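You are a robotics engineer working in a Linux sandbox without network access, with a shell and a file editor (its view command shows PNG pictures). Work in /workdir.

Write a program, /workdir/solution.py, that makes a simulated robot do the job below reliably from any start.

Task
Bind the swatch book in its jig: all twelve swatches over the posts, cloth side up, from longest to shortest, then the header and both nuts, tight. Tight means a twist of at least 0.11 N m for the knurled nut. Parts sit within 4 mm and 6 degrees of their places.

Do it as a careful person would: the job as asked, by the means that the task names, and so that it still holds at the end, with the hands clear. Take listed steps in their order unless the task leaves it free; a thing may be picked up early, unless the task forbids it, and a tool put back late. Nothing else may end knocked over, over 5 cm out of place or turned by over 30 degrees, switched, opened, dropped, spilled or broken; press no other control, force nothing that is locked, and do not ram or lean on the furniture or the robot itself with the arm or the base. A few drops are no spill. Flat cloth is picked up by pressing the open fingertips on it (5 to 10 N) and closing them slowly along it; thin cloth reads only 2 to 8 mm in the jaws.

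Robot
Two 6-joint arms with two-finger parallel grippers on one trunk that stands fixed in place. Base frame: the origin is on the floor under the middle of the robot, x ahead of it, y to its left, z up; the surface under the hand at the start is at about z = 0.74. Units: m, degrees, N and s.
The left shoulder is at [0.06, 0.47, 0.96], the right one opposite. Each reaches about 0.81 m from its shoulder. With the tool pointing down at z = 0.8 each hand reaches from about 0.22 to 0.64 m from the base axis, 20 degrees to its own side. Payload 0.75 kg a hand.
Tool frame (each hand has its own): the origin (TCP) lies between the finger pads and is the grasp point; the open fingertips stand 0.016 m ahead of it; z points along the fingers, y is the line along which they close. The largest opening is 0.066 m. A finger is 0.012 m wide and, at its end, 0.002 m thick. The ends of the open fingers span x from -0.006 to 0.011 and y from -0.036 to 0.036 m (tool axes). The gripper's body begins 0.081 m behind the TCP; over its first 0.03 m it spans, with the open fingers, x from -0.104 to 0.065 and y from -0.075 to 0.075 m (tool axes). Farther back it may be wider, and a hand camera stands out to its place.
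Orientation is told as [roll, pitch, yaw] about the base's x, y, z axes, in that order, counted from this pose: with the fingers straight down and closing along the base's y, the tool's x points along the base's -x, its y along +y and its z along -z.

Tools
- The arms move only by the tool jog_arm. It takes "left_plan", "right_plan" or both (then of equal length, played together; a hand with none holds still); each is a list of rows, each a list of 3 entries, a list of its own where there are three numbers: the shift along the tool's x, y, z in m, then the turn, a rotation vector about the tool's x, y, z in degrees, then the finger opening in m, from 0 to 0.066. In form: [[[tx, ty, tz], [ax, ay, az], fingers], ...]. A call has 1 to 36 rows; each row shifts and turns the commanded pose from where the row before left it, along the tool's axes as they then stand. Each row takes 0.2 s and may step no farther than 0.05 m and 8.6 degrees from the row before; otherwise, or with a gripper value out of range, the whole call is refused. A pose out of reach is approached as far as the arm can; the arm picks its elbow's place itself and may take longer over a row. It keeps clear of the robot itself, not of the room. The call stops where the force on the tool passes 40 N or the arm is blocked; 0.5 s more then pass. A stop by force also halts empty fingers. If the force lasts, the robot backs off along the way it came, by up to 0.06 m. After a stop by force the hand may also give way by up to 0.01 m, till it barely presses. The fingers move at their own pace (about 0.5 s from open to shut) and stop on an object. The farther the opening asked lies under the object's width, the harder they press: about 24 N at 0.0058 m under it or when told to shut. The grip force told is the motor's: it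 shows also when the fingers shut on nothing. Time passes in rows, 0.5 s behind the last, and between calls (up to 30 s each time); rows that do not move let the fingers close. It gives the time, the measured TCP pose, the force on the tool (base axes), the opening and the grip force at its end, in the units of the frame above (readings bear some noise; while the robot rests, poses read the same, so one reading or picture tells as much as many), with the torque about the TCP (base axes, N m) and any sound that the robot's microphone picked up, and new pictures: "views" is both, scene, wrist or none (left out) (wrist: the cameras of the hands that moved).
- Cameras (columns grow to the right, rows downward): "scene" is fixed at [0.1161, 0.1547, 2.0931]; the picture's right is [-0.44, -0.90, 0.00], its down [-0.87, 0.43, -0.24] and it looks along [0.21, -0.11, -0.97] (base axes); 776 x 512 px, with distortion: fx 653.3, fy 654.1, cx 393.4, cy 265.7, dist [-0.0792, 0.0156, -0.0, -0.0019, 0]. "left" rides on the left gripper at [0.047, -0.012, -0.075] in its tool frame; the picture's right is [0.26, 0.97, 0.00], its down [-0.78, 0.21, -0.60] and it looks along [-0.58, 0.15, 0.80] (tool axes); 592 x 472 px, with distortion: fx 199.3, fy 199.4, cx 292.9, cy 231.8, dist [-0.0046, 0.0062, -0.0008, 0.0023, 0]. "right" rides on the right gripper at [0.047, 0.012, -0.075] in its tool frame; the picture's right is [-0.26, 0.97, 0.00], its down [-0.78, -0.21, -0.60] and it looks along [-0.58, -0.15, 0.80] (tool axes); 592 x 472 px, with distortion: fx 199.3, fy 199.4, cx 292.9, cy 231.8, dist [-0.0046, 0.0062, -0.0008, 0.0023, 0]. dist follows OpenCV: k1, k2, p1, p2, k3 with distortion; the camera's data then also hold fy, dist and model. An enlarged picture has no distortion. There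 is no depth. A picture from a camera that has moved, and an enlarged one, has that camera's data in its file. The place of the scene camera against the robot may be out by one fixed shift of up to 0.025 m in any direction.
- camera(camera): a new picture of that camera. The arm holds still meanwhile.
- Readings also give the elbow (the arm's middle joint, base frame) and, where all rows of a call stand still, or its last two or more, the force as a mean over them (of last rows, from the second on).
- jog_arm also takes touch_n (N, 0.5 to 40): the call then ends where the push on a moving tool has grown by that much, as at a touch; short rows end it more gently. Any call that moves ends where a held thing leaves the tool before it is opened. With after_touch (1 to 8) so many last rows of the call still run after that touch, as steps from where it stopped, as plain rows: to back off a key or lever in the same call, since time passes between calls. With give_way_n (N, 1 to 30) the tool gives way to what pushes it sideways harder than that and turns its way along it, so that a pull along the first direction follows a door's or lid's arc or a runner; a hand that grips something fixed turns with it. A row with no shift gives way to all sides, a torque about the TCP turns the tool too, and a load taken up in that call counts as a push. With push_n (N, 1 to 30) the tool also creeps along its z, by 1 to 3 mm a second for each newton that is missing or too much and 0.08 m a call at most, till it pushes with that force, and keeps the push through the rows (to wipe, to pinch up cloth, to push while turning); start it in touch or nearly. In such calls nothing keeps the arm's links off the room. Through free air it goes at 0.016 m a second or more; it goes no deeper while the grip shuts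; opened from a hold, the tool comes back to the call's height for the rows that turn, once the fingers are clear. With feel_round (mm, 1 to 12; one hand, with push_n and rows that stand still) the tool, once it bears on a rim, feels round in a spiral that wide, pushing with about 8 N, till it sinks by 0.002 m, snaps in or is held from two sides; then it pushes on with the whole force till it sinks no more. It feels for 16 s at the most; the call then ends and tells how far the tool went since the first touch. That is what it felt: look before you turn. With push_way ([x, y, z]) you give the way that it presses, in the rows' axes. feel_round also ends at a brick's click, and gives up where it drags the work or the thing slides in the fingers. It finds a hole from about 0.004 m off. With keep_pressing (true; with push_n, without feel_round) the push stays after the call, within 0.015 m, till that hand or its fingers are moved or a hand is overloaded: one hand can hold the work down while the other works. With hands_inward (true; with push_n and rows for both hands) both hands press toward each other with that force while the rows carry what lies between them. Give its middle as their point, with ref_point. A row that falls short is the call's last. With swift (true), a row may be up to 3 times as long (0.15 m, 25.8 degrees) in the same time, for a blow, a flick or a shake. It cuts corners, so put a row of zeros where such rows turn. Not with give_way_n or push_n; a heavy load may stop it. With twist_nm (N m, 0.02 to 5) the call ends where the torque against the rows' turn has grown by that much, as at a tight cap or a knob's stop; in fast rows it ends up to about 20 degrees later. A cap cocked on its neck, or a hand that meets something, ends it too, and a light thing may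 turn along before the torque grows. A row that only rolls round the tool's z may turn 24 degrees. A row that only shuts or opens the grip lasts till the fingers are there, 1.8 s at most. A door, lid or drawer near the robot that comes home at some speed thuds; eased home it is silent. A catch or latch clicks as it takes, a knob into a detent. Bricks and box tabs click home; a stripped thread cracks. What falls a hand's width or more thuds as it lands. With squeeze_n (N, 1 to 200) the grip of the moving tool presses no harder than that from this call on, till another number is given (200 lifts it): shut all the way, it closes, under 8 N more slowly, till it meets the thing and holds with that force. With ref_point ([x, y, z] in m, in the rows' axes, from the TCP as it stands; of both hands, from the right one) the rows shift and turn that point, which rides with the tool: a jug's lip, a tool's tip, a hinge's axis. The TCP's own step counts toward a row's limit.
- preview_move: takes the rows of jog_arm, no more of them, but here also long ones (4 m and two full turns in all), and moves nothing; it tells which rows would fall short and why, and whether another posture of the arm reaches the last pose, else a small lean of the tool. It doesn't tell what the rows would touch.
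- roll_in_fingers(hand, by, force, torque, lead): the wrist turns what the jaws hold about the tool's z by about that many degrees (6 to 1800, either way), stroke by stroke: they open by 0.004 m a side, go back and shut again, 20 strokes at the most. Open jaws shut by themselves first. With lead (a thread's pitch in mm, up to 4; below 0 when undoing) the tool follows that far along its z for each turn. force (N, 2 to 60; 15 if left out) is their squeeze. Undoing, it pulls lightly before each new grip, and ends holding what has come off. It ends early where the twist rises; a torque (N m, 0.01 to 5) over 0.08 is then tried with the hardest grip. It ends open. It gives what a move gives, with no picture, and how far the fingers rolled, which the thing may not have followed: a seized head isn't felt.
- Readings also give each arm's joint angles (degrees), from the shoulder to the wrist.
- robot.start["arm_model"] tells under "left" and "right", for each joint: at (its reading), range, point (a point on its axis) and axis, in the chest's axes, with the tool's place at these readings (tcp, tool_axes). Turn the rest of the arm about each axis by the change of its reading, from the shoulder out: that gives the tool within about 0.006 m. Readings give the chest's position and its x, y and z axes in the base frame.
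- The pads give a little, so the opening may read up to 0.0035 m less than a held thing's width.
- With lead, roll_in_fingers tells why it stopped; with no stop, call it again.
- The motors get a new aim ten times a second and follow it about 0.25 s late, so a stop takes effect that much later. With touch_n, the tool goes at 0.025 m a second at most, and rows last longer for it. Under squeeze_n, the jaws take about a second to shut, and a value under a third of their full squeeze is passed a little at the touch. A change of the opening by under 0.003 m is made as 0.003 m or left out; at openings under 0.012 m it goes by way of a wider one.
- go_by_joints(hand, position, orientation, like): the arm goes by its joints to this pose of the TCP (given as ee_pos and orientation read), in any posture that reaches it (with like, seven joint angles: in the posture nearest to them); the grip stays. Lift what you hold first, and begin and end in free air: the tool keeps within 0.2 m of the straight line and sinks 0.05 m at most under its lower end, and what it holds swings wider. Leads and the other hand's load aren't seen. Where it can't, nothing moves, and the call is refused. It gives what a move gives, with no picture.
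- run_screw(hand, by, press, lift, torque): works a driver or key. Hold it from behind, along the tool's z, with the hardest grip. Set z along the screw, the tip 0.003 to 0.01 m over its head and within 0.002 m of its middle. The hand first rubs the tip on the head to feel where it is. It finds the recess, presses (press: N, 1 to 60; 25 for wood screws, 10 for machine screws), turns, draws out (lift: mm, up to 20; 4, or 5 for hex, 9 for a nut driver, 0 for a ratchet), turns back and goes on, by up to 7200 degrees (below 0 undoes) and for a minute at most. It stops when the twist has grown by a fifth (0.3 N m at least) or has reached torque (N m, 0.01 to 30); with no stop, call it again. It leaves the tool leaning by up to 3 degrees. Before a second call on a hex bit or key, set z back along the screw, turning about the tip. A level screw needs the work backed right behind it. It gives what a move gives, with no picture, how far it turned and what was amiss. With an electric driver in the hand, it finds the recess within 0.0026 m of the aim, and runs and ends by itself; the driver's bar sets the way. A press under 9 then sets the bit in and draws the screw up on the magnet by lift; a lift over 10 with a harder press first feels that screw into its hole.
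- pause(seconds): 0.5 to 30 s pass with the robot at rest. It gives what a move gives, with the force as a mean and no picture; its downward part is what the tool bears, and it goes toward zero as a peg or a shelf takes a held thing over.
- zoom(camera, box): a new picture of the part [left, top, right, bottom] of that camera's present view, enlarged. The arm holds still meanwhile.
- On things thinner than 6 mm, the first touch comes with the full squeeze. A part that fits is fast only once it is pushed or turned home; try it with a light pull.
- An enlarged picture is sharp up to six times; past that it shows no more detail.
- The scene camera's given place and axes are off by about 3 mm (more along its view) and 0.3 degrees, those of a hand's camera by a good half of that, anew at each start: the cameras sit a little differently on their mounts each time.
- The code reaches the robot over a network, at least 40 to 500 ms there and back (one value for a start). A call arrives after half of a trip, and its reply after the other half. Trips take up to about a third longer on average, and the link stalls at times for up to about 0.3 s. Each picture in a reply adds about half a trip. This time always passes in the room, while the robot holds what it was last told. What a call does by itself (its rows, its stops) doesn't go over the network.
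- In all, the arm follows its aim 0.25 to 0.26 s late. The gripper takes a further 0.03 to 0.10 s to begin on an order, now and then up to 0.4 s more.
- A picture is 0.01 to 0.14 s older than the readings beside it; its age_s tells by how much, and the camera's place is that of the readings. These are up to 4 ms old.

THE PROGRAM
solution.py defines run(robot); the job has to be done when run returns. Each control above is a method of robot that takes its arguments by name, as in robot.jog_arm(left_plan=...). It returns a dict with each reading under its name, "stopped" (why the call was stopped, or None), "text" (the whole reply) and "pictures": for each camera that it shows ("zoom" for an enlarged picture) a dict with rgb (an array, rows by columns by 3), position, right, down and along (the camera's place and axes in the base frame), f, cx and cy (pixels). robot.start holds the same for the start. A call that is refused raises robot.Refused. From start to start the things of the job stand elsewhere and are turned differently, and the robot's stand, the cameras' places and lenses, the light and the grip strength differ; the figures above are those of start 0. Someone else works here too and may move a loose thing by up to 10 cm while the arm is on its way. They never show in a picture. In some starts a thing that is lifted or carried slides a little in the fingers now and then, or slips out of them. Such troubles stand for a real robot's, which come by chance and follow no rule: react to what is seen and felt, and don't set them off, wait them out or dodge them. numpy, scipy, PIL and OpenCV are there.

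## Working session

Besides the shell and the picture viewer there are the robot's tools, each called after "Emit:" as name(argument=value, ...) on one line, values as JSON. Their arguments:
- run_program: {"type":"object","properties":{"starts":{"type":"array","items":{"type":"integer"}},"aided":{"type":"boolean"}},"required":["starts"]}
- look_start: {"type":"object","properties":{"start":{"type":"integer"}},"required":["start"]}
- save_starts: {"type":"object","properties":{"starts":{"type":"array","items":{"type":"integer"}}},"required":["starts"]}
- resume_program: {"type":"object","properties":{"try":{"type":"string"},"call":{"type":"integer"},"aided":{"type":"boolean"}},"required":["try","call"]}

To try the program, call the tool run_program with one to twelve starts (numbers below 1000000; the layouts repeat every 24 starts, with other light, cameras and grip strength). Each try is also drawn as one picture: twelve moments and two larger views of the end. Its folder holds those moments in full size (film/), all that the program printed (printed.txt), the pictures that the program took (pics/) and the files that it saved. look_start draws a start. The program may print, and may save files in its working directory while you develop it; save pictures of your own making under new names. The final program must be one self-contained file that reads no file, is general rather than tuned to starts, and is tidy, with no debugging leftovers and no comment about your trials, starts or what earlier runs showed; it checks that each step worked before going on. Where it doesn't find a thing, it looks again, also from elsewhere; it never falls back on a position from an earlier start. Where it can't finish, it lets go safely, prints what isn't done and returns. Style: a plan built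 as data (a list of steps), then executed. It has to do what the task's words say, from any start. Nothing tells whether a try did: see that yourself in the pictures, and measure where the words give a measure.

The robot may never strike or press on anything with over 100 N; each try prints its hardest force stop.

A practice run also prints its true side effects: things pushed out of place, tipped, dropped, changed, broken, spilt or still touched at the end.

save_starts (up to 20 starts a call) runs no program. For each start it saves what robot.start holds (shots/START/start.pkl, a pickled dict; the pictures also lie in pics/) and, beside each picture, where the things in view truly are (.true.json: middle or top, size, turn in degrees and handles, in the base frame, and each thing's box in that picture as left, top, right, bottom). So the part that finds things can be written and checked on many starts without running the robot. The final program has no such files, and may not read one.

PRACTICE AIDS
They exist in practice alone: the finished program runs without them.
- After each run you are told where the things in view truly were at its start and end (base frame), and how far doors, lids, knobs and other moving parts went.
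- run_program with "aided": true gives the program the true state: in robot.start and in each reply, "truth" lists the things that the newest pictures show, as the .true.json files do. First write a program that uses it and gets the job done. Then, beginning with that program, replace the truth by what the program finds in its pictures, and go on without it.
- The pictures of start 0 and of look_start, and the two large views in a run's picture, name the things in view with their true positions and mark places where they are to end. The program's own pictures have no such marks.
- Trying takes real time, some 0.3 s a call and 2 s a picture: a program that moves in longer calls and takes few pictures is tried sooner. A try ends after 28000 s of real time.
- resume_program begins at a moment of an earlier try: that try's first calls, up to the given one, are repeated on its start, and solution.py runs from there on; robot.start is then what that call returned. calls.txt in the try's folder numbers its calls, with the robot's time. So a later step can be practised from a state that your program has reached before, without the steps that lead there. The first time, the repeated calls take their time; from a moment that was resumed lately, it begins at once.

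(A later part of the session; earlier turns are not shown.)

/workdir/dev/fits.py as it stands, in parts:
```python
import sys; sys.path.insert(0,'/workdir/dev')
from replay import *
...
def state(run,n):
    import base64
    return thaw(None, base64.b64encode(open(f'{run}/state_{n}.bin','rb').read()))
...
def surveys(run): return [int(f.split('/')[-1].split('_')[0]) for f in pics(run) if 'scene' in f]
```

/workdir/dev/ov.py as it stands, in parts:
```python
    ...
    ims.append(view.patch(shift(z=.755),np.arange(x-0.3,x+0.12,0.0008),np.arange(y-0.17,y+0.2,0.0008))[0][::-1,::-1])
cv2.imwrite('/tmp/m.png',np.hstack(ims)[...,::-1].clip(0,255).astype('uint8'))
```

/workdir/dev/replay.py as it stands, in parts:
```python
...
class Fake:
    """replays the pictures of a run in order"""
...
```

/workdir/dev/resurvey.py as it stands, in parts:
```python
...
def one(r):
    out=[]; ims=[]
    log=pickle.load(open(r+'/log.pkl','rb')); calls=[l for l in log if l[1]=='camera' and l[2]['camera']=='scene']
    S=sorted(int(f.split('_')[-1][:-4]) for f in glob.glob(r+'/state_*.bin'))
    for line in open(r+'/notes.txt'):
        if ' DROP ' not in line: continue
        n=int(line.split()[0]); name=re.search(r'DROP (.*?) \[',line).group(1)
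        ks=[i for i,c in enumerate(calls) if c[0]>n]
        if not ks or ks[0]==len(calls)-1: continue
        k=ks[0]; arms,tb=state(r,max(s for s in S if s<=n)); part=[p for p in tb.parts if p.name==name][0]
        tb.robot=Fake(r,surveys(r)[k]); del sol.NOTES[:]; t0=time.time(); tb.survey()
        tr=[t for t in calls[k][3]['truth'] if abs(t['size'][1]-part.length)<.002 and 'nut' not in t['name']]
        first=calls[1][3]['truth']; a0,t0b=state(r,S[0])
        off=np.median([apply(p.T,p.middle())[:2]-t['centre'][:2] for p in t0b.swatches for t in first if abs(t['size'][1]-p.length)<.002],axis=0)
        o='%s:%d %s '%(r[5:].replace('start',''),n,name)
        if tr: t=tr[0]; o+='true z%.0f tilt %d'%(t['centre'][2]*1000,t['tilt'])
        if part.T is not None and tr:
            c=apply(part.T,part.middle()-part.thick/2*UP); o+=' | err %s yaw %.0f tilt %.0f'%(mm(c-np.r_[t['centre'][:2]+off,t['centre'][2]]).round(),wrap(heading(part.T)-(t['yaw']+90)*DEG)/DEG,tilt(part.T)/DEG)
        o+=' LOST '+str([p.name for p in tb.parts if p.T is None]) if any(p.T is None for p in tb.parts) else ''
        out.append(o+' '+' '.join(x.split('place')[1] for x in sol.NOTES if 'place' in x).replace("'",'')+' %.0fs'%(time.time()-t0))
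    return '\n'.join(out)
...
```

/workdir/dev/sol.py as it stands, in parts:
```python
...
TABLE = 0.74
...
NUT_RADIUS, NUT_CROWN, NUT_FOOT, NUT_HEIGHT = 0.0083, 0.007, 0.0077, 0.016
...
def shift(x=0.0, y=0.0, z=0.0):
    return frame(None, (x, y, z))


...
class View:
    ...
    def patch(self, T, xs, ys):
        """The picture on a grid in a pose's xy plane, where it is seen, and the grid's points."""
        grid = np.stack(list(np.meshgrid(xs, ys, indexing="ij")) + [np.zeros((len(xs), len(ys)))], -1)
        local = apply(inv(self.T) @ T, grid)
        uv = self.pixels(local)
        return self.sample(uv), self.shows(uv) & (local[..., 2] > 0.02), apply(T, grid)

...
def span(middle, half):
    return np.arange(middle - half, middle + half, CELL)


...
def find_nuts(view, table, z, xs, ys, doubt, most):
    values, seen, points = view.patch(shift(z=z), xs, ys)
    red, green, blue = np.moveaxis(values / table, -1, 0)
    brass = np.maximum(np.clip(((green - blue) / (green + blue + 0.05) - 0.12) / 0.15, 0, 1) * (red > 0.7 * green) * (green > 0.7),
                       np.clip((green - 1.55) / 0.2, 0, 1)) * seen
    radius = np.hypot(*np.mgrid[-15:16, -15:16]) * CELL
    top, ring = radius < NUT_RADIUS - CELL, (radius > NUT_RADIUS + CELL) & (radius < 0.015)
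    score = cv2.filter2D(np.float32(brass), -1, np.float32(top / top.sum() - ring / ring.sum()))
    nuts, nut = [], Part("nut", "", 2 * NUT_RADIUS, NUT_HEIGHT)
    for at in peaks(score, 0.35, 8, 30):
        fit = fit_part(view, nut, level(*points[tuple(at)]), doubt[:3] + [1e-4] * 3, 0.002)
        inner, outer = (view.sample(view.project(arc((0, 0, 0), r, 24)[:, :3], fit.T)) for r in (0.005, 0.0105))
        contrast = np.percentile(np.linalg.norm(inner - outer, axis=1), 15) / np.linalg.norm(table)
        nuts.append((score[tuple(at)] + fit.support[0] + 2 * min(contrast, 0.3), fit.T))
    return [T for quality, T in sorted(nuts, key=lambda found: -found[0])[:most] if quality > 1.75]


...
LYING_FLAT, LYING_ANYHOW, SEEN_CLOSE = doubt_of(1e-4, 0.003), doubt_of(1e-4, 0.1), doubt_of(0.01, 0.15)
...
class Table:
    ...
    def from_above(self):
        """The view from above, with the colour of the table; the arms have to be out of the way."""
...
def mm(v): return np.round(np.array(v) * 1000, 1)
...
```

```bash
cd /workdir; cat > /tmp/nq.py <<'E'
import sys,time; sys.path.insert(0,'/workdir/dev')
from fits import *
import sol
r='runs/041_start250'
S=sorted(int(f.split('_')[-1][:-4]) for f in glob.glob(r+'/state_*.bin'))
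arms,tb=state(r,S[0]); ims=[]
import inspect as I
src=I.getsource(sol.find_nuts).replace("    return [T for","    print([(round(q,2),mm(T[:2,3])) for q,T in nuts])\n    return [T for")
exec(src,sol.__dict__)
for k in (1,2,3):
    tb.robot=Fake(r,surveys(r)[k]); v,c=tb.from_above()
    sol.find_nuts(v,c,TABLE+NUT_HEIGHT,span(.45,.3),span(.1,.1),LYING_FLAT,2)
    ims.append(cv2.resize(v.patch(shift(z=.755),np.arange(.2,.72,0.001),np.arange(0,.25,0.001))[0][::-1,::-1],None,fx=1.5,fy=1.5))
cv2.imwrite('/tmp/m.png',np.hstack(ims)[...,::-1].clip(0,255).astype('uint8'))
E
python3 /tmp/nq.py
```

```text
[(np.float64(2.53), array([628.8,  91.7])), (np.float64(1.45), array([406.1,  55.7])), (np.float64(1.45), array([608.4,  52.3])), (np.float64(1.34), array([420.3,  31.7])), (np.float64(1.17), array([406.3,  89.2])), (np.float64(1.25), array([591.3,  31.5])), (np.float64(1.05), array([498.1,  31.5])), (np.float64(1.05), array([477.4,  31.4])), (np.float64(1.05), array([456.5,  31.2])), (np.float64(1.08), array([529.3,  31.5])), (np.float64(1.05), array([608.4,  99.2])), (np.float64(0.86), array([421.7, 121.5])), (np.float64(1.01), array([575.7,  31.6])), (np.float64(2.08), array([244. , 102.8])), (np.float64(0.91), array([441.7, 122.3])), (np.float64(0.82), array([519.6, 118.6])), (np.float64(0.9), array([469.9, 122.4])), (np.float64(0.82), array([545. , 121.5])), (np.float64(0.95), array([493.5, 122.4])), (np.float64(0.83), array([586.7, 121.6])), (np.float64(1.34), array([609.5,  32.8])), (np.float64(0.85), array([571.1, 121.6]))]
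[(np.float64(2.06), array([629.7, 169.2])), (np.float64(1.28), array([406.6,  57.2])), (np.float64(1.39), array([608.3,  52.6])), (np.float64(1.42), array([420.3,  31.6])), (np.float64(1.21), array([406.7,  89.5])), (np.float64(1.08), array([587. ,  31.4])), (np.float64(1.05), array([494.5,  31.3])), (np.float64(1.0), array([454.5,  31.1])), (np.float64(1.04), array([474.7,  31.3])), (np.float64(1.04), array([521.3,  31.3])), (np.float64(1.04), array([536. ,  31.3])), (np.float64(1.12), array([607.8, 101.5])), (np.float64(1.12), array([420.8, 122.1])), (np.float64(2.08), array([244. , 102.8])), (np.float64(0.74), array([438.4, 121.4])), (np.float64(0.91), array([519.3, 118.6])), (np.float64(0.83), array([586.4, 121.6])), (np.float64(0.91), array([470.4, 122.4])), (np.float64(0.99), array([493.4, 122.4])), (np.float64(0.86), array([547.3, 121.4])), (np.float64(1.29), array([609.6,  31.4])), (np.float64(0.8), array([570.5, 121.5]))]
[(np.float64(1.99), array([630. , 169.1])), (np.float64(1.2), array([405.8,  57.3])), (np.float64(1.53), array([607.2, 115.9])), (np.float64(1.16), array([406.2,  91. ])), (np.float64(1.09), array([421.3,  30.7])), (np.float64(1.25), array([473.5,  49.1])), (np.float64(1.14), array([420.8, 122.1])), (np.float64(1.09), array([465.6,  93. ])), (np.float64(0.64), array([446.6, 194.5])), (np.float64(0.88), array([470. , 122.3])), (np.float64(0.83), array([555.8,  89.4])), (np.float64(0.85), array([434.4, 117.9])), (np.float64(0.86), array([554.2,  43.3])), (np.float64(2.07), array([244.1, 102.8])), (np.float64(1.22), array([593.5,  36.2])), (np.float64(1.08), array([608.2,  35.1])), (np.float64(0.95), array([491.8, 122.4])), (np.float64(0.81), array([607.4,  56.2])), (np.float64(1.32), array([608.4,  89.4])), (np.float64(0.98), array([608.6,  76.5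])), (np.float64(0.72), array([588. ,  89.6]))]
```

```bash
cd /workdir && wc -l src/*.py && cat src/a_geometry.py src/b_view.py
```

```text
   119 src/a_geometry.py
   205 src/b_view.py
   327 src/c_arm.py
   345 src/d_parts.py
   337 src/e_survey.py
   103 src/f_calibrate.py
   321 src/g_route.py
   319 src/h_carry.py
   157 src/i_nuts.py
   184 src/j_job.py
  2417 total
"""Binds the swatch book: twelve swatches over the posts, longest first, then header and nuts.

Lengths are in metres and angles in radians, except where the robot's interface asks for degrees.
A pose is a 4 x 4 matrix. A flat part's frame lies on its top face midway between its holes, with
x toward the holed end; a nut's frame lies on its top; a hand's frame lies between its fingertips.
"""
from contextlib import suppress
from dataclasses import dataclass, replace

import cv2
import numpy as np
from scipy import ndimage
from scipy.optimize import least_squares, linear_sum_assignment, linprog
from scipy.spatial.transform import Rotation

DEG = np.pi / 180
UP = np.array([0.0, 0.0, 1.0])
TABLE = 0.74
RIBS = 0.754

WIDTH = 0.058                 # of swatches and header
HEAD = 0.012                  # from the holes to the end of the part
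HOLE_Y = 0.020
SWATCH_LENGTHS = [0.172 - 0.010 * i for i in range(12)]
SWATCH_THICK, SWATCH_HOLE = 0.005, 0.00365
HEADER_LENGTH, HEADER_THICK, HEADER_HOLE, BEVEL = 0.042, 0.010, 0.004, 0.0005
NUT_RADIUS, NUT_CROWN, NUT_FOOT, NUT_HEIGHT = 0.0083, 0.007, 0.0077, 0.016
FOOT = np.array([0, 0, -NUT_HEIGHT])
BACK_TOP, BACK_LENGTH, BACK_WIDTH = 0.755, 0.188, 0.072
POSTS_AHEAD = 0.076           # of the middle of the book's back
POST_TOP, POST_RADIUS, POST_CROWN, THREAD_LENGTH = 0.833, 0.003, 0.002, 0.010
TIP_ABOVE_HEADER, PITCH = 0.0096, 0.001
OPEN = 0.066


class Trouble(Exception):
    """A step did not work out."""


class Stopped(Trouble):
    """A move ended early."""


# ---------------------------------------------------------------- poses

inv = np.linalg.inv


def unit(v):
    v = np.asarray(v, float)
    return v / np.maximum(np.linalg.norm(v, axis=-1, keepdims=True), 1e-12)


def turn(rotvec):
    return cv2.Rodrigues(np.array(rotvec, float))[0]


def turn_of(R):
    return Rotation.from_matrix(R[:3, :3]).as_rotvec()


def frame(R=None, p=(0, 0, 0)):
    T = np.eye(4)
    T[:3, 3] = p
    if R is not None:
        T[:3, :3] = R
    return T


def shift(x=0.0, y=0.0, z=0.0):
    return frame(None, (x, y, z))


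def level(x, y, z, yaw=0.0):
    return frame(turn((0, 0, yaw)), (x, y, z))


def apply(T, points):
    return np.asarray(points, float) @ T[:3, :3].T + T[:3, 3]


def nudge(T, d):
    return T @ frame(turn(d[3:6]), d[:3])


def gap(A, B):
    """Shift and turn from pose A to pose B, in A's axes."""
    D = inv(A) @ B
    return np.r_[D[:3, 3], turn_of(D)]


def heading(T):
    return np.arctan2(-T[..., 0, 1], T[..., 1, 1])


def tilt(T):
    return np.arccos(np.clip(T[2, 2], -1, 1))


def levelled(T):
    return level(*T[:3, 3], heading(T))


def raised(T, z):
    return shift(z=max(z - T[2, 3], 0)) @ T


def wrap(angle):
    return (angle + np.pi) % (2 * np.pi) - np.pi


DOWN = np.diag([-1.0, 1.0, -1.0])


def pointing(lean, yaw=0.0):
    """Hand turn: fingers down, then pointed forward by lean, then turned about the vertical."""
    return frame(turn((0, 0, yaw)) @ turn((0, -lean, 0)) @ DOWN)


# ---------------------------------------------------------------- pictures and model fitting

class View:
    """A picture with its camera."""

    def __init__(self, picture):
        self.img = picture["rgb"].astype(np.float32)
        self.height, self.width = self.img.shape[:2]
        self.focal = np.array([picture["f"], picture.get("fy", picture["f"])])
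        self.centre = np.array([picture["cx"], picture["cy"]])
        self.dist = np.array(picture.get("dist", np.zeros(5)), float)
        axes = np.array([picture["right"], picture["down"], picture["along"]]).T
        self.T = frame(Rotation.from_matrix(axes).as_matrix(), picture["position"])
        self.covered = np.zeros((self.height, self.width), np.uint8)

    def pixels(self, local):
        depth = np.maximum(local[..., 2], 1e-3)
        x, y = local[..., 0] / depth, local[..., 1] / depth
        k1, k2, p1, p2, k3 = self.dist
        r = np.minimum(x * x + y * y, 5)
        g = 1 + k1 * r + k2 * r * r + k3 * r ** 3
        bent = [x * g + 2 * p1 * x * y + p2 * (r + 2 * x * x), y * g + p1 * (r + 2 * y * y) + 2 * p2 * x * y]
        return np.stack(bent, -1) * self.focal + self.centre

    def project(self, points, T=np.eye(4)):
        return self.pixels(apply(inv(self.T) @ T, points))

    def scale(self, point):
        """Pixels to the metre at a point."""
        return self.focal[0] / max(apply(inv(self.T), point)[2], 1e-3)

    def shows(self, uv, margin=2):
        u, v = uv[..., 0], uv[..., 1]
        inside = (u > margin) & (u < self.width - 1 - margin) & (v > margin) & (v < self.height - 1 - margin)
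        rows, cols = np.clip(v, 0, self.height - 1).astype(int), np.clip(u, 0, self.width - 1).astype(int)
        return inside & (self.covered[rows, cols] == 0)

    def sample(self, uv):
        grid = np.asarray(uv, np.float32).reshape(len(uv), -1, 2)
        values = cv2.remap(self.img, grid[..., 0], grid[..., 1], cv2.INTER_LINEAR, borderMode=cv2.BORDER_REPLICATE)
        return values.reshape(np.shape(uv)[:-1] + (3,))

    def cover(self, points, T=np.eye(4), margin=0.0):
        """Marks the outline of a convex body, as far as it lies before the camera, as hiding what is behind it."""
        local, near = apply(inv(self.T) @ T, points), 0.01
        front, back = local[local[:, 2] > near, None], local[local[:, 2] <= near]
        cuts = front + (back - front) * (near - front[..., 2:]) / (back[:, 2:] - front[..., 2:])
        if len(front):
            hull = cv2.convexHull(np.clip(self.pixels(np.vstack([front[:, 0], *cuts])), -30000, 30000).round().astype(np.int32))
            cv2.fillConvexPoly(self.covered, hull, 1)
            if margin >= 1:
                cv2.polylines(self.covered, [hull], True, 1, int(2 * margin))

    def patch(self, T, xs, ys):
        """The picture on a grid in a pose's xy plane, where it is seen, and the grid's points."""
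        grid = np.stack(list(np.meshgrid(xs, ys, indexing="ij")) + [np.zeros((len(xs), len(ys)))], -1)
        local = apply(inv(self.T) @ T, grid)
        uv = self.pixels(local)
        return self.sample(uv), self.shows(uv) & (local[..., 2] > 0.02), apply(T, grid)

    def colour(self, T, xs, ys):
        values, seen, _ = self.patch(T, xs, ys)
        return np.median(values[seen], axis=0) if seen.sum() >= 3 else None


def whiteness(rgb):
    return rgb.min(-1)


def brightness(rgb):
    return rgb.mean(-1)


def darkness(rgb):
    return -rgb.mean(-1)


def any_colour(rgb):
    return rgb


def likeness(colour, shade=1.0):
    """A channel that is highest for this colour, also where it is dimmed down to that share."""
    def channel(rgb):
        light = np.clip(rgb @ colour / (colour @ colour + 1), shade, 1)[..., None] if shade < 1 else 1
        return -np.linalg.norm(rgb - light * colour, axis=-1) / np.sqrt(3)
    return any_colour if colour is None else channel


def line(a, b, outward, count):
    """Edge samples, one to a row: place, tangent, outward direction."""
    a, b = np.array(a, float), np.array(b, float)
    along = (np.arange(count)[:, None] + 0.5) / count
    return np.c_[a + along * (b - a), np.tile(unit(b - a), (count, 1)), np.tile(outward, (count, 1))]


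def arc(centre, radius, count, outward=1, start=0.0, span=2 * np.pi):
    angle = start + (np.arange(count) + 0.5) * span / count
    ray = np.c_[np.cos(angle), np.sin(angle), np.zeros(count)]
    return np.c_[np.array(centre) + radius * ray, np.cross(UP, ray), outward * ray]


def project_edges(view, edges, local):
    """Place, tangent and outward normal of each edge sample in the picture."""
    uv = view.pixels(apply(local, edges[:, :3]))
    along = unit(view.pixels(apply(local, edges[:, :3] + 1e-4 * edges[:, 3:6])) - uv)
    normal = np.c_[-along[:, 1], along[:, 0]]
    outward = view.pixels(apply(local, edges[:, :3] + 1e-4 * edges[:, 6:9])) - uv
    return uv, along, normal * np.where((outward * normal).sum(1) < 0, -1, 1)[:, None]


def find_edges(view, edges, local, reach, channel):
    """Looks across each edge sample for a fall of the channel (for any step, if it has colours)."""
    uv, along, normal = project_edges(view, edges, local)
    steps = np.arange(-reach - 2, reach + 2.01, 0.5)
    across = uv[:, None] + steps[None, :, None] * normal[:, None]
    profile = channel(sum(view.sample(across + k * along[:, None]) for k in (-1.5, 0, 1.5)) / 3)
    fall = profile[:, :-2] - profile[:, 2:]
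    fall = (fall[:, :-2] + 2 * fall[:, 1:-1] + fall[:, 2:]) / 4
    if fall.ndim == 3:
        fall = np.linalg.norm(fall, axis=2) / np.sqrt(3)
    steps = steps[2:-2]
    peak = np.argmax((fall * np.exp(-0.5 * (steps / reach) ** 2))[:, 1:-1], axis=1) + 1
    a, b, c = (fall[np.arange(len(peak)), peak + k] for k in (-1, 0, 1))
    offset = steps[peak] + 0.5 * np.clip(0.5 * (a - c) / np.minimum(a - 2 * b + c, -1e-6), -1, 1)
    found = uv + offset[:, None] * normal
    seen = view.shows(uv) & view.shows(found)
    return found, normal, seen, np.clip((b - 1.5) / 5, 0, 1)


def peaks(score, least, apart, most=400):
    score = np.float32(score)
    found = np.argwhere((score == cv2.dilate(score, np.ones((2 * apart + 1,) * 2))) & (score > least))
    return found[np.argsort(-score[tuple(found.T)])][:most]


def align(view, groups, start, reach):
    """The pose, moved across the line of sight to the two places where its edges best meet those of the picture."""
    local = inv(view.T) @ start
    shrink = min(1 / (0.0005 * view.scale(start[:3, 3])), 1.0)
    small = cv2.resize(view.img, None, fx=shrink, fy=shrink, interpolation=cv2.INTER_AREA)
    half = int(reach * view.scale(start[:3, 3]) * shrink) + 1
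    offsets = np.mgrid[-half:half + 1, -half:half + 1][::-1]
    score = -0.15 * (offsets ** 2).sum(0) / half ** 2
    for edges, channel, _ in groups(start):
        values = np.float32(channel(small)).reshape(small.shape[:2] + (-1,))
        slopes = np.stack([ndimage.gaussian_filter(values, (1, 1, 0), order=order) for order in ((0, 1, 0), (1, 0, 0))], -1)
        slopes = np.pad(slopes, [(half, half)] * 2 + [(0, 0)] * 2)
        uv, normals = project_edges(view, edges, local)[::2]
        for (u, v), normal in zip(((uv + 0.5) * shrink).astype(int)[view.shows(uv)], normals[view.shows(uv)]):
            fall = -slopes[v:v + 2 * half + 1, u:u + 2 * half + 1] @ normal
            fall = fall[..., 0] if fall.shape[2] == 1 else np.linalg.norm(fall, axis=2) / np.sqrt(3)
            score += cv2.dilate(np.tanh(fall / 3), np.ones((3, 3))) / len(edges)
    best = (peaks(cv2.GaussianBlur(score, (0, 0), 1), -1, 3, 2)[:, ::-1] - half) / shrink
    return [view.T @ shift(*(offset / view.focal * local[2, 3])) @ local for offset in best]


@dataclass
class Fit:
    T: np.ndarray
    seen: np.ndarray          # for each group of edges, the share that the picture shows
    support: np.ndarray       # the share of those that lie on an edge of the picture
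    worth: np.ndarray         # and how much that tells: rough edges count less


def merit(fit):
    """The share of a model's edges in view that were found."""
    return fit.support @ (fit.seen * fit.worth) / max(fit.seen @ fit.worth, 0.8)


def fit_pose(view, groups, start, doubt, search, prior=None):
    """Moves a model till its edges lie on those of the picture.

    groups(pose) lists (edges, channel, roughness); doubt is that of the prior pose along and about
    its axes; search is how far from the start the edges are looked for. As blur moves an edge
    toward its dark side, each group may also swell or shrink a little.
    """
    to_camera = inv(view.T)
    local = to_camera @ start
    anchor = local if prior is None else to_camera @ prior
    scale = view.scale(start[:3, 3])
    member = np.vstack([np.tile(row, (len(e), 1)) for row, (e, _, _) in zip(np.eye(len(groups(start))), groups(start))])
    swell = np.zeros(member.shape[1])
    firmness = 1 / np.r_[doubt, swell + 0.4] ** 2
    for reach in np.geomspace(max(search * scale, 3.0), max(2.0, 0.0005 * scale), 5):
        sets = groups(view.T @ local)
        points = np.vstack([e[:, :3] for e, _, _ in sets])
        parts = [find_edges(view, e, local, reach, channel) for e, channel, _ in sets]
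        found, normal, seen, clear = (np.concatenate(column) for column in zip(*parts))
        noise = member @ [np.hypot(0.4, rough * scale) for _, _, rough in sets]

        def misses(pose):
            return ((view.pixels(apply(pose, points)) - found) * normal).sum(1) + member @ swell
        slope = np.c_[np.array([(misses(nudge(local, 1e-5 * d)) - misses(local)) / 1e-5 for d in np.eye(6)]).T, member]
        for _ in range(4):
            miss = misses(local)
            trust = seen * clear / (1 + (miss / np.hypot(reach / 4, noise)) ** 2) ** 2 / noise ** 2
            weight = slope.T @ (trust[:, None] * slope) + np.diag(firmness)
            step = -np.linalg.solve(weight, slope.T @ (trust * miss) + firmness * np.r_[gap(anchor, local), swell])
            local, swell = nudge(local, step[:6]), swell + step[6:]
    good = seen & (clear > 0.3) & (abs(misses(local)) < 2 * noise + 0.3)
    worth = np.sqrt([0.0002 / max(rough, 0.0002) for _, _, rough in sets])
    return Fit(view.T @ local, seen @ member / member.sum(0), good @ member / np.maximum(seen @ member, 1), worth)
```

```bash
cd /workdir && cat src/h_carry.py
```

```text
# ---------------------------------------------------------------- taking a part and setting it down

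HOVER = 0.028                 # above a grasp, from where the part is looked at
SQUEEZE = 0.008               # how far under a part's width the fingers are told to go
RISES = (0, 0.007, -0.007, 0.015, -0.015)          # by which a part may lie higher than it was thought to


def head_corners(part, grow):
    return np.maximum(part.corners(grow), (-0.05, -1, -1))


def ways_to_lie(part, eye):
    """Poses that a flat part may truly have, each with its doubt, the likeliest first."""
    middle = shift(*part.middle())
    changes = [(0, (0, 0), 1)] + [(rise, (0, 0), 5) for rise in RISES]
    changes += [(rise, lean, 5) for lean in ((0, 11), (0, -11), (14, 0), (-14, 0)) for rise in (0, 0.008, -0.008)]
    for rise, lean, slope in changes:
        T = part.T @ nudge(middle, np.r_[0, 0, 0, lean, 0] * DEG) @ inv(middle)
        yield seen_at_height(T, eye, T[2, 3] + rise), [0.006, 0.006, 0.003, slope * DEG, slope * DEG, 4 * DEG]


def ways_to_stand(nut, eye, lying):
    """The same for a nut, upright or lying on its side."""
    T = nut_at(nut.T, False)
    if lying:
        return [(nut_at(T, True, (yaw + end) * DEG), [0.002, 0.006, 0.006, 15 * DEG, 2 * DEG, 1e-4])
                for yaw in (0, 30, -30, 60, -60, 90) for end in (0, 180)]
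    return [(seen_at_height(T, eye, T[2, 3] + rise), [0.006, 0.006, 0.003, DEG, DEG, 1e-4]) for rise in RISES]


def refit(arm, table, part):
    """Measures a loose part with the hand's camera; tells whether it is about where it was. A nut may have toppled."""
    view, nut = arm.look(head_corners(part, 0.012), part.T), part.kind == "nut"
    eye = view.T[:3, 3]
    if nut:
        table.cover_book(view)
    found = best_pose(view, part, ways_to_stand(part, eye, part.toppled()) if nut else ways_to_lie(part, eye), 0.012)
    if nut and found is None:
        found = best_pose(view, part, ways_to_stand(part, eye, not part.toppled()), 0.012, CLEARLY)
    note("  refit", part.name, found is not None and dshow(gap(part.T, found)))
    if found is not None:
        part.T = found if tilt(found) > (45 if nut else 2.5) * DEG else levelled(found)
        if part.toppled():
            part.T = right_way_round(view, found)
    return found is not None


def sight_part(arm, table, part, hover):
    """Measures a lying part from this pose of the hand or, where it is hidden, from higher up and to either side."""
    for aside in (0, 0.025, -0.025):
        travel(arm, arm.pulled_in(raised(shift(*aside * hover[:3, 1]) @ hover, TRAVEL) if aside else hover))
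        if refit(arm, table, part):
            return aside == 0
    part.missed_at, part.T = part.T, None
    raise Trouble("%s is not where it was" % part.name)


def holds_on(arm):
    return arm.held is not None and abs(arm.width - width_in(arm.held, arm.load)) < 0.004


def inspect(arm, view=None, needed=True):
    """Measures anew how the held part sits in the fingers, where it may have slid down or swung; gives its pose."""
    part = arm.held
    if not holds_on(arm):
        raise Trouble("%s is not in the fingers" % part.name)
    view = view or arm.look(head_corners(part, 0.012), arm.pose @ arm.load)
    closing = abs(arm.load[1, :3])
    doubt = np.r_[0.004 - 0.002 * closing, (3 + 3 * closing[:2]) * DEG, 1e-4 if part.kind == "nut" else 2 * DEG]
    changes = [(0, 0), (0.006, 0)] + [(slide, pitch * DEG) for pitch in (8, -8, 16, -16, 26, -26) for slide in (0, 0.006)]
    guesses = [shift(z=-slide) @ view.hand @ pitched(pitch) @ arm.load for slide, pitch in changes]
    if part.kind != "nut":
        guesses += [view.hand @ frame(turn(arm.load[:3, 2] * swing * DEG)) @ arm.load for swing in (6, -6, 12, -12)]
    found = best_pose(view, part, [(T, doubt) for T in guesses], 0.01)
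    if found is not None:
        note("  inspect", dshow(gap(view.hand @ arm.load, found)), "at", show(found), "depth", mm(-inv(inv(view.hand) @ found)[2, 3]))
        arm.load = inv(view.hand) @ found
    elif needed or part.kind == "nut":
        raise Trouble("%s is not to be seen in the fingers" % part.name)
    return view.hand @ arm.load


def on_ribs(part):
    return part.kind == "swatch" and abs(part.T[2, 3] - part.thick - RIBS) < 0.003 and tilt(part.T) < 2.5 * DEG


def approach(table, leg):
    """Brings the open fingers down over a part, looking at it on the way; tells whether it lies as the leg assumes."""
    arm, part, nut, assumed = leg.arm, leg.part, leg.part.kind == "nut", leg.part.T

    def goal(rise):
        return shift(z=rise) @ part.T @ leg.grasp

    def as_assumed(slack):
        return assumed[:3, 2] @ part.T[:3, 2] > np.cos(slack * 7 * DEG) and abs(assumed[2, 3] - part.T[2, 3]) < slack * 0.007
    arm.opening = leg.opening
    from_there = sight_part(arm, table, part, goal(HOVER + 0.015 * nut))
    if not as_assumed(1):
        return False
    if not from_there:
        travel(arm, arm.pulled_in(goal(HOVER)))
    arm.move(within_reach(arm, goal(0.014 if nut else 0.009)), step=0.008)
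    if not refit(arm, table, part) and not sight_part(arm, table, part, goal(0.02)) and as_assumed(2):
        travel(arm, arm.pulled_in(goal(0.014)))
    return as_assumed(2)


def grasp(table, leg, deeper=0.0):
    """Shuts the fingers on a part: well down where there is room, but short of any part below it, which it gives."""
    arm, part, goal = leg.arm, leg.part, leg.part.T @ leg.grasp
    below = {other: spare for other, spare in table.beneath(part, leg.hold).items() if spare < 0.008}
    balanced = on_ribs(part) and abs(leg.hold[0, 3] - part.middle()[0]) < 0.008
    sink = leg.sink if part.kind == "nut" else 0.005 if balanced else 0.0025
    low = shift(z=-deeper - min([sink] + [spare - 0.003 for spare in below.values()])) @ goal
    arm.move(within_reach(arm, shift(z=0.004 * bool(below)) @ low), step=0.008, free=False)
    for _ in range(6 if below else 0):
        note("   descend", mm(arm.miss(low)))
        if arm.miss(low)[2] > 0.0005:
            arm.play([shift(z=-0.6 * arm.miss(low)[2]) @ arm.command])
    note("  down", mm(goal[2, 3] - low[2, 3]), mm(arm.miss(low)), {other.name: mm(g) for other, g in below.items()})
    arm.grip(width_in(part, leg.hold) - SQUEEZE)
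    note("  grip", mm(arm.width), arm.reply[arm.name + "_finger_force"], mm(arm.miss(low)))
    arm.held, arm.taken_at, arm.taken_from, part.T = part, arm.pose, part.T, None
    arm.load = inv(nudge(leg.hold, gap(goal, arm.pose) * (1, 0, 1, 0, 1, 0)))
    return list(below)


def came_along(arm, other):
    """Whether another part has been lifted with the held one."""
    poses = other.T, arm.pose @ inv(arm.taken_at) @ other.T
    view = arm.look(np.vstack([apply(T, head_corners(other, 0.008)) for T in poses]))
    view.cover(arm.held.corners(0.001), view.hand @ arm.load)
    fit = max((locate(view, other, T, [0.004, 0.004, 0.003, 3 * DEG, 3 * DEG, 3 * DEG], 0.005) for T in poses), key=merit)
    note("  along?", other.name, "%.2f" % merit(fit), mm(fit.T[2, 3] - other.T[2, 3]), "of", mm(poses[1][2, 3] - other.T[2, 3]))
    return merit(fit) > 0.6 and fit.T[2, 3] > (poses[0][2, 3] + poses[1][2, 3]) / 2


def take(table, leg):
    """Lifts a part, and tells whether it did. It is put back if another one comes along, or if it slides in the fingers."""
    arm, part, deeper = leg.arm, leg.part, 0.0
    for tries in range(6):
        if not approach(table, leg):
            return False
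        slot = [levelled(part.T) @ shift(*part.middle())] if on_ribs(part) and not table.on_others(part) else []
        below = grasp(table, leg, deeper)
        if below:
            arm.move(arm.pulled_in(shift(z=0.014) @ arm.pose), step=0.005)
            if not holds_on(arm) or any(came_along(arm, other) for other in below):
                deeper += -0.001 if holds_on(arm) else 0.0012
                arm.move(shift(z=0.001) @ arm.taken_at, step=0.005, free=False)
                part.T = arm.taken_from
                let_go(arm)
                continue
        posts_in_sight = np.linalg.norm(apply(arm.taken_at, arm.mount[:3, 3] / 2)[:2] - table.posts[:2, 3]) < 0.08
        arm.move(arm.pulled_in(raised(shift(z=0.03) @ arm.taken_at, (POST_TOP + 0.015) * posts_in_sight)), step=0.01)
        inspect(arm, needed=leg.stop is None)
        if below or tries > 1 or inv(arm.load)[2, 3] < leg.hold[2, 3] + 0.0025:
            table.slots += slot
            return True
        set_down(arm, table, arm.taken_from)
    raise Trouble("%s cannot be taken off what it lies on" % part.name)


def let_go(arm, rise=HOVER):
    """Opens the fingers and draws them up from what they held."""
    opening = min(arm.width + 0.014, OPEN)
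    arm.held = None
    arm.grip(opening)
    arm.move(arm.pulled_in(shift(z=rise) @ arm.pose), step=0.01)


def lay_down(arm, hand):
    """Lowers the hand to a pose at which its load bears on what is under it, but short of the table, and lets go."""
    hand = raised(hand, TABLE + 0.003 + TIP_HALF * abs(hand[2, 0]))
    above = within_reach(arm, arm.pulled_in(shift(z=0.006) @ hand))
    arm.move(above, step=0.008, free=False)
    arm.settle(above, across=0.003, height=0.003, tries=2)
    arm.move(within_reach(arm, arm.pulled_in(shift(z=-0.001) @ hand)), step=0.008, free=False)
    let_go(arm)


def set_down(arm, table, stop):
    """Lays the held part at this pose."""
    part = arm.held
    travel(arm, arm.pulled_in(shift(z=0.02) @ stop @ inv(arm.load)))
    inspect(arm, needed=False)
    part.T = stop
    lay_down(arm, stop @ inv(arm.load))
    sight_part(arm, table, part, arm.pose)


def empty_hand(arm, table):
    """Puts back what the hand still holds, and draws the open fingers up."""
    if holds_on(arm):
        with suppress(Trouble):
            set_down(arm, table, arm.taken_from)
    if holds_on(arm):
        with suppress(Trouble):
            travel(arm, arm.pulled_in(shift(z=0.025) @ arm.taken_at))
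            lay_down(arm, arm.taken_at)
    try:
        let_go(arm)
    except Trouble:
        arm.in_step = False


# ---------------------------------------------------------------- over the posts

def both_posts(grow):
    return np.vstack([post_corners(y, grow) for y in (-HOLE_Y, HOLE_Y)])


def sight_posts(arm, table, posts):
    """Brings the held part up behind the posts and measures both in one picture."""
    part = arm.held
    rise = max(table.seat(part)[2, 3] + 0.009 - POST_TOP, -0.010)

    def behind(back, aside):
        eye = apply(inv(arm.load), arm.mount[:3, 3])
        return posts @ shift(-HEAD - back - max((rise + 0.018) * (HEAD - eye[0]) / eye[2], 0.015), aside, rise) @ inv(arm.load)
    travel(arm, arm.pulled_in(behind(0.012, 0)))
    for back, aside, reach in [(0, 0, 0.004), (0.006, 0, 0.004), (0.012, 0.008, 0.007), (0.012, -0.008, 0.007)]:
        arm.move(arm.pulled_in(behind(back, aside)), step=0.008)
        tips, head = np.maximum(both_posts(2 * reach), (-1, -1, -0.025)), head_corners(part, 0.003)
        view = arm.look(np.vstack([apply(posts, tips), apply(arm.pose @ arm.load, head)]))
        view.cover(part.corners(0.0005), inspect(arm, view))
        found = fit_posts(view, posts, reach)
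        note("  posts", None if found is None else mm(found[:3, 3] - table.posts[:3, 3]))
        if found is not None:
            return found
    raise Trouble("the posts are not to be seen")


def holding(arm, T):
    """The hand's pose for a pose of the held part; at the end of its reach, the part's tail may hang a little."""
    for pitch in np.arange(7) * DEG:
        hand = T @ pitched(pitch) @ inv(arm.load)
        if np.linalg.norm(arm.outstretch(hand)) < STRETCH + 0.004:
            return hand
    raise Trouble("%s sits too far askew in the fingers" % arm.held.name)


def lower(arm, posts, depth):
    """Takes the held part's underside this far below the tips, stirring where it catches; tells if it got there."""
    part, holes = arm.held, arm.load[:3, 3]
    goal = holding(arm, shift(z=part.thick - depth) @ posts)
    for stir in (0, 0.0013, 0.002, 0.0028):
        arm.creep(goal, holes, free=False, stir=stir)
        note("   lowered", mm(arm.miss(goal, holes)))
        seen = inspect(arm)
        reached = posts[2, 3] - apply(seen, [(0, y, -part.thick) for y in (-HOLE_Y, HOLE_Y)])[:, 2].max()
        note("  DEPTH", part.name, arm.name, mm(stir), mm(depth), mm(reached), mm(seen[:2, 3] - posts[:2, 3]))
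        if reached > depth - 0.004:
            return True
    return False


def bring_down(arm, table, posts):
    """Lowers the held part by stages to just above the stack; tells whether it got past the end of the thread."""
    part, past_thread = arm.held, THREAD_LENGTH + 0.007
    above_stack = max(-inv(arm.load)[2, 3] - part.thick + 0.003, 0.005)
    last = max(POST_TOP - table.seat(part)[2, 3] + part.thick - above_stack, past_thread)
    stages = np.r_[0.008, np.linspace(past_thread, last, int(np.ceil((last - past_thread) / 0.014)) + 1)]
    now = posts[2, 3] - (arm.pose @ arm.load)[2, 3] + part.thick
    for depth in stages:
        if (depth > now or depth == last) and not lower(arm, posts, depth):
            return depth > past_thread + 0.005
    return True


def look_at_stack(arm, table, part, posts):
    """Looks for a flat part on the posts: at home on the stack, or caught above it. Tells whether it is there."""
    seat = shift(z=table.seat(part)[2, 3] - POST_TOP) @ posts
    highest = min(posts[2, 3] + part.thick, arm.pose[2, 3] - 0.01) - seat[2, 3]
    view = arm.look(np.vstack([head_corners(part, 0.012) + rise * UP for rise in (0, highest)]), seat)
    starts = [seat] + [shift(z=rise) @ seat @ pitched(pitch * DEG) for rise in np.arange(0.006, highest + 0.007, 0.007) for pitch in (3, 12)]
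    for start in starts:
        fit = locate(view, part, start, [0.003, 0.003, 0.003, 2 * DEG, (1 if start is seat else 5) * DEG, 2 * DEG], 0.005)
        off = gap(seat, fit.T)
        note("  stack", part.name, dshow(off), fit.seen.round(2), fit.support.round(2))
        if merit(fit) > LEAST_MERIT[part.kind] and np.hypot(*off[:2]) < 0.005 and off[2] > -0.7 * part.thick:
            part.T, part.placed = fit.T, bool(off[2] < 0.003 and tilt(fit.T) < 3 * DEG)
            return True
    return False


def leave_on_stack(arm, table, posts):
    part = arm.held
    let_go(arm, 0.02)
    if not look_at_stack(arm, table, part, posts):
        raise Trouble("%s is not to be seen on the stack" % part.name)


def thread(arm, table):
    """Brings the held flat part down over the posts and leaves it on the stack."""
    part, posts = arm.held, table.posts

    def above(clearance):
        return holding(arm, shift(z=part.thick + clearance) @ posts)
    for _ in range(4):
        posts = sight_posts(arm, table, posts)
        arm.move(arm.pulled_in(raised(arm.pose, above(0.014)[2, 3])), arm.pulled_in(above(0.014)), above(0.008), step=0.008)
        inspect(arm)
        arm.settle(above(0.004), arm.load[:3, 3], across=0.0013, height=0.003, tries=2)
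        if np.hypot(*arm.miss(above(0.004), arm.load[:3, 3])[:2]) < 0.003 and bring_down(arm, table, posts):
            return leave_on_stack(arm, table, posts)
        arm.move(arm.pulled_in(above(0.014)), step=0.006, free=False)
    raise Trouble("%s did not go over the posts" % part.name)


def ease_home(table, leg):
    """Takes hold again of a flat part that has caught on the posts, and brings it down."""
    if approach(table, leg):
        posts = level(*leg.part.T[:2, 3], POST_TOP, heading(table.posts))
        grasp(table, leg)
        bring_down(leg.arm, table, posts)
        leave_on_stack(leg.arm, table, posts)
```

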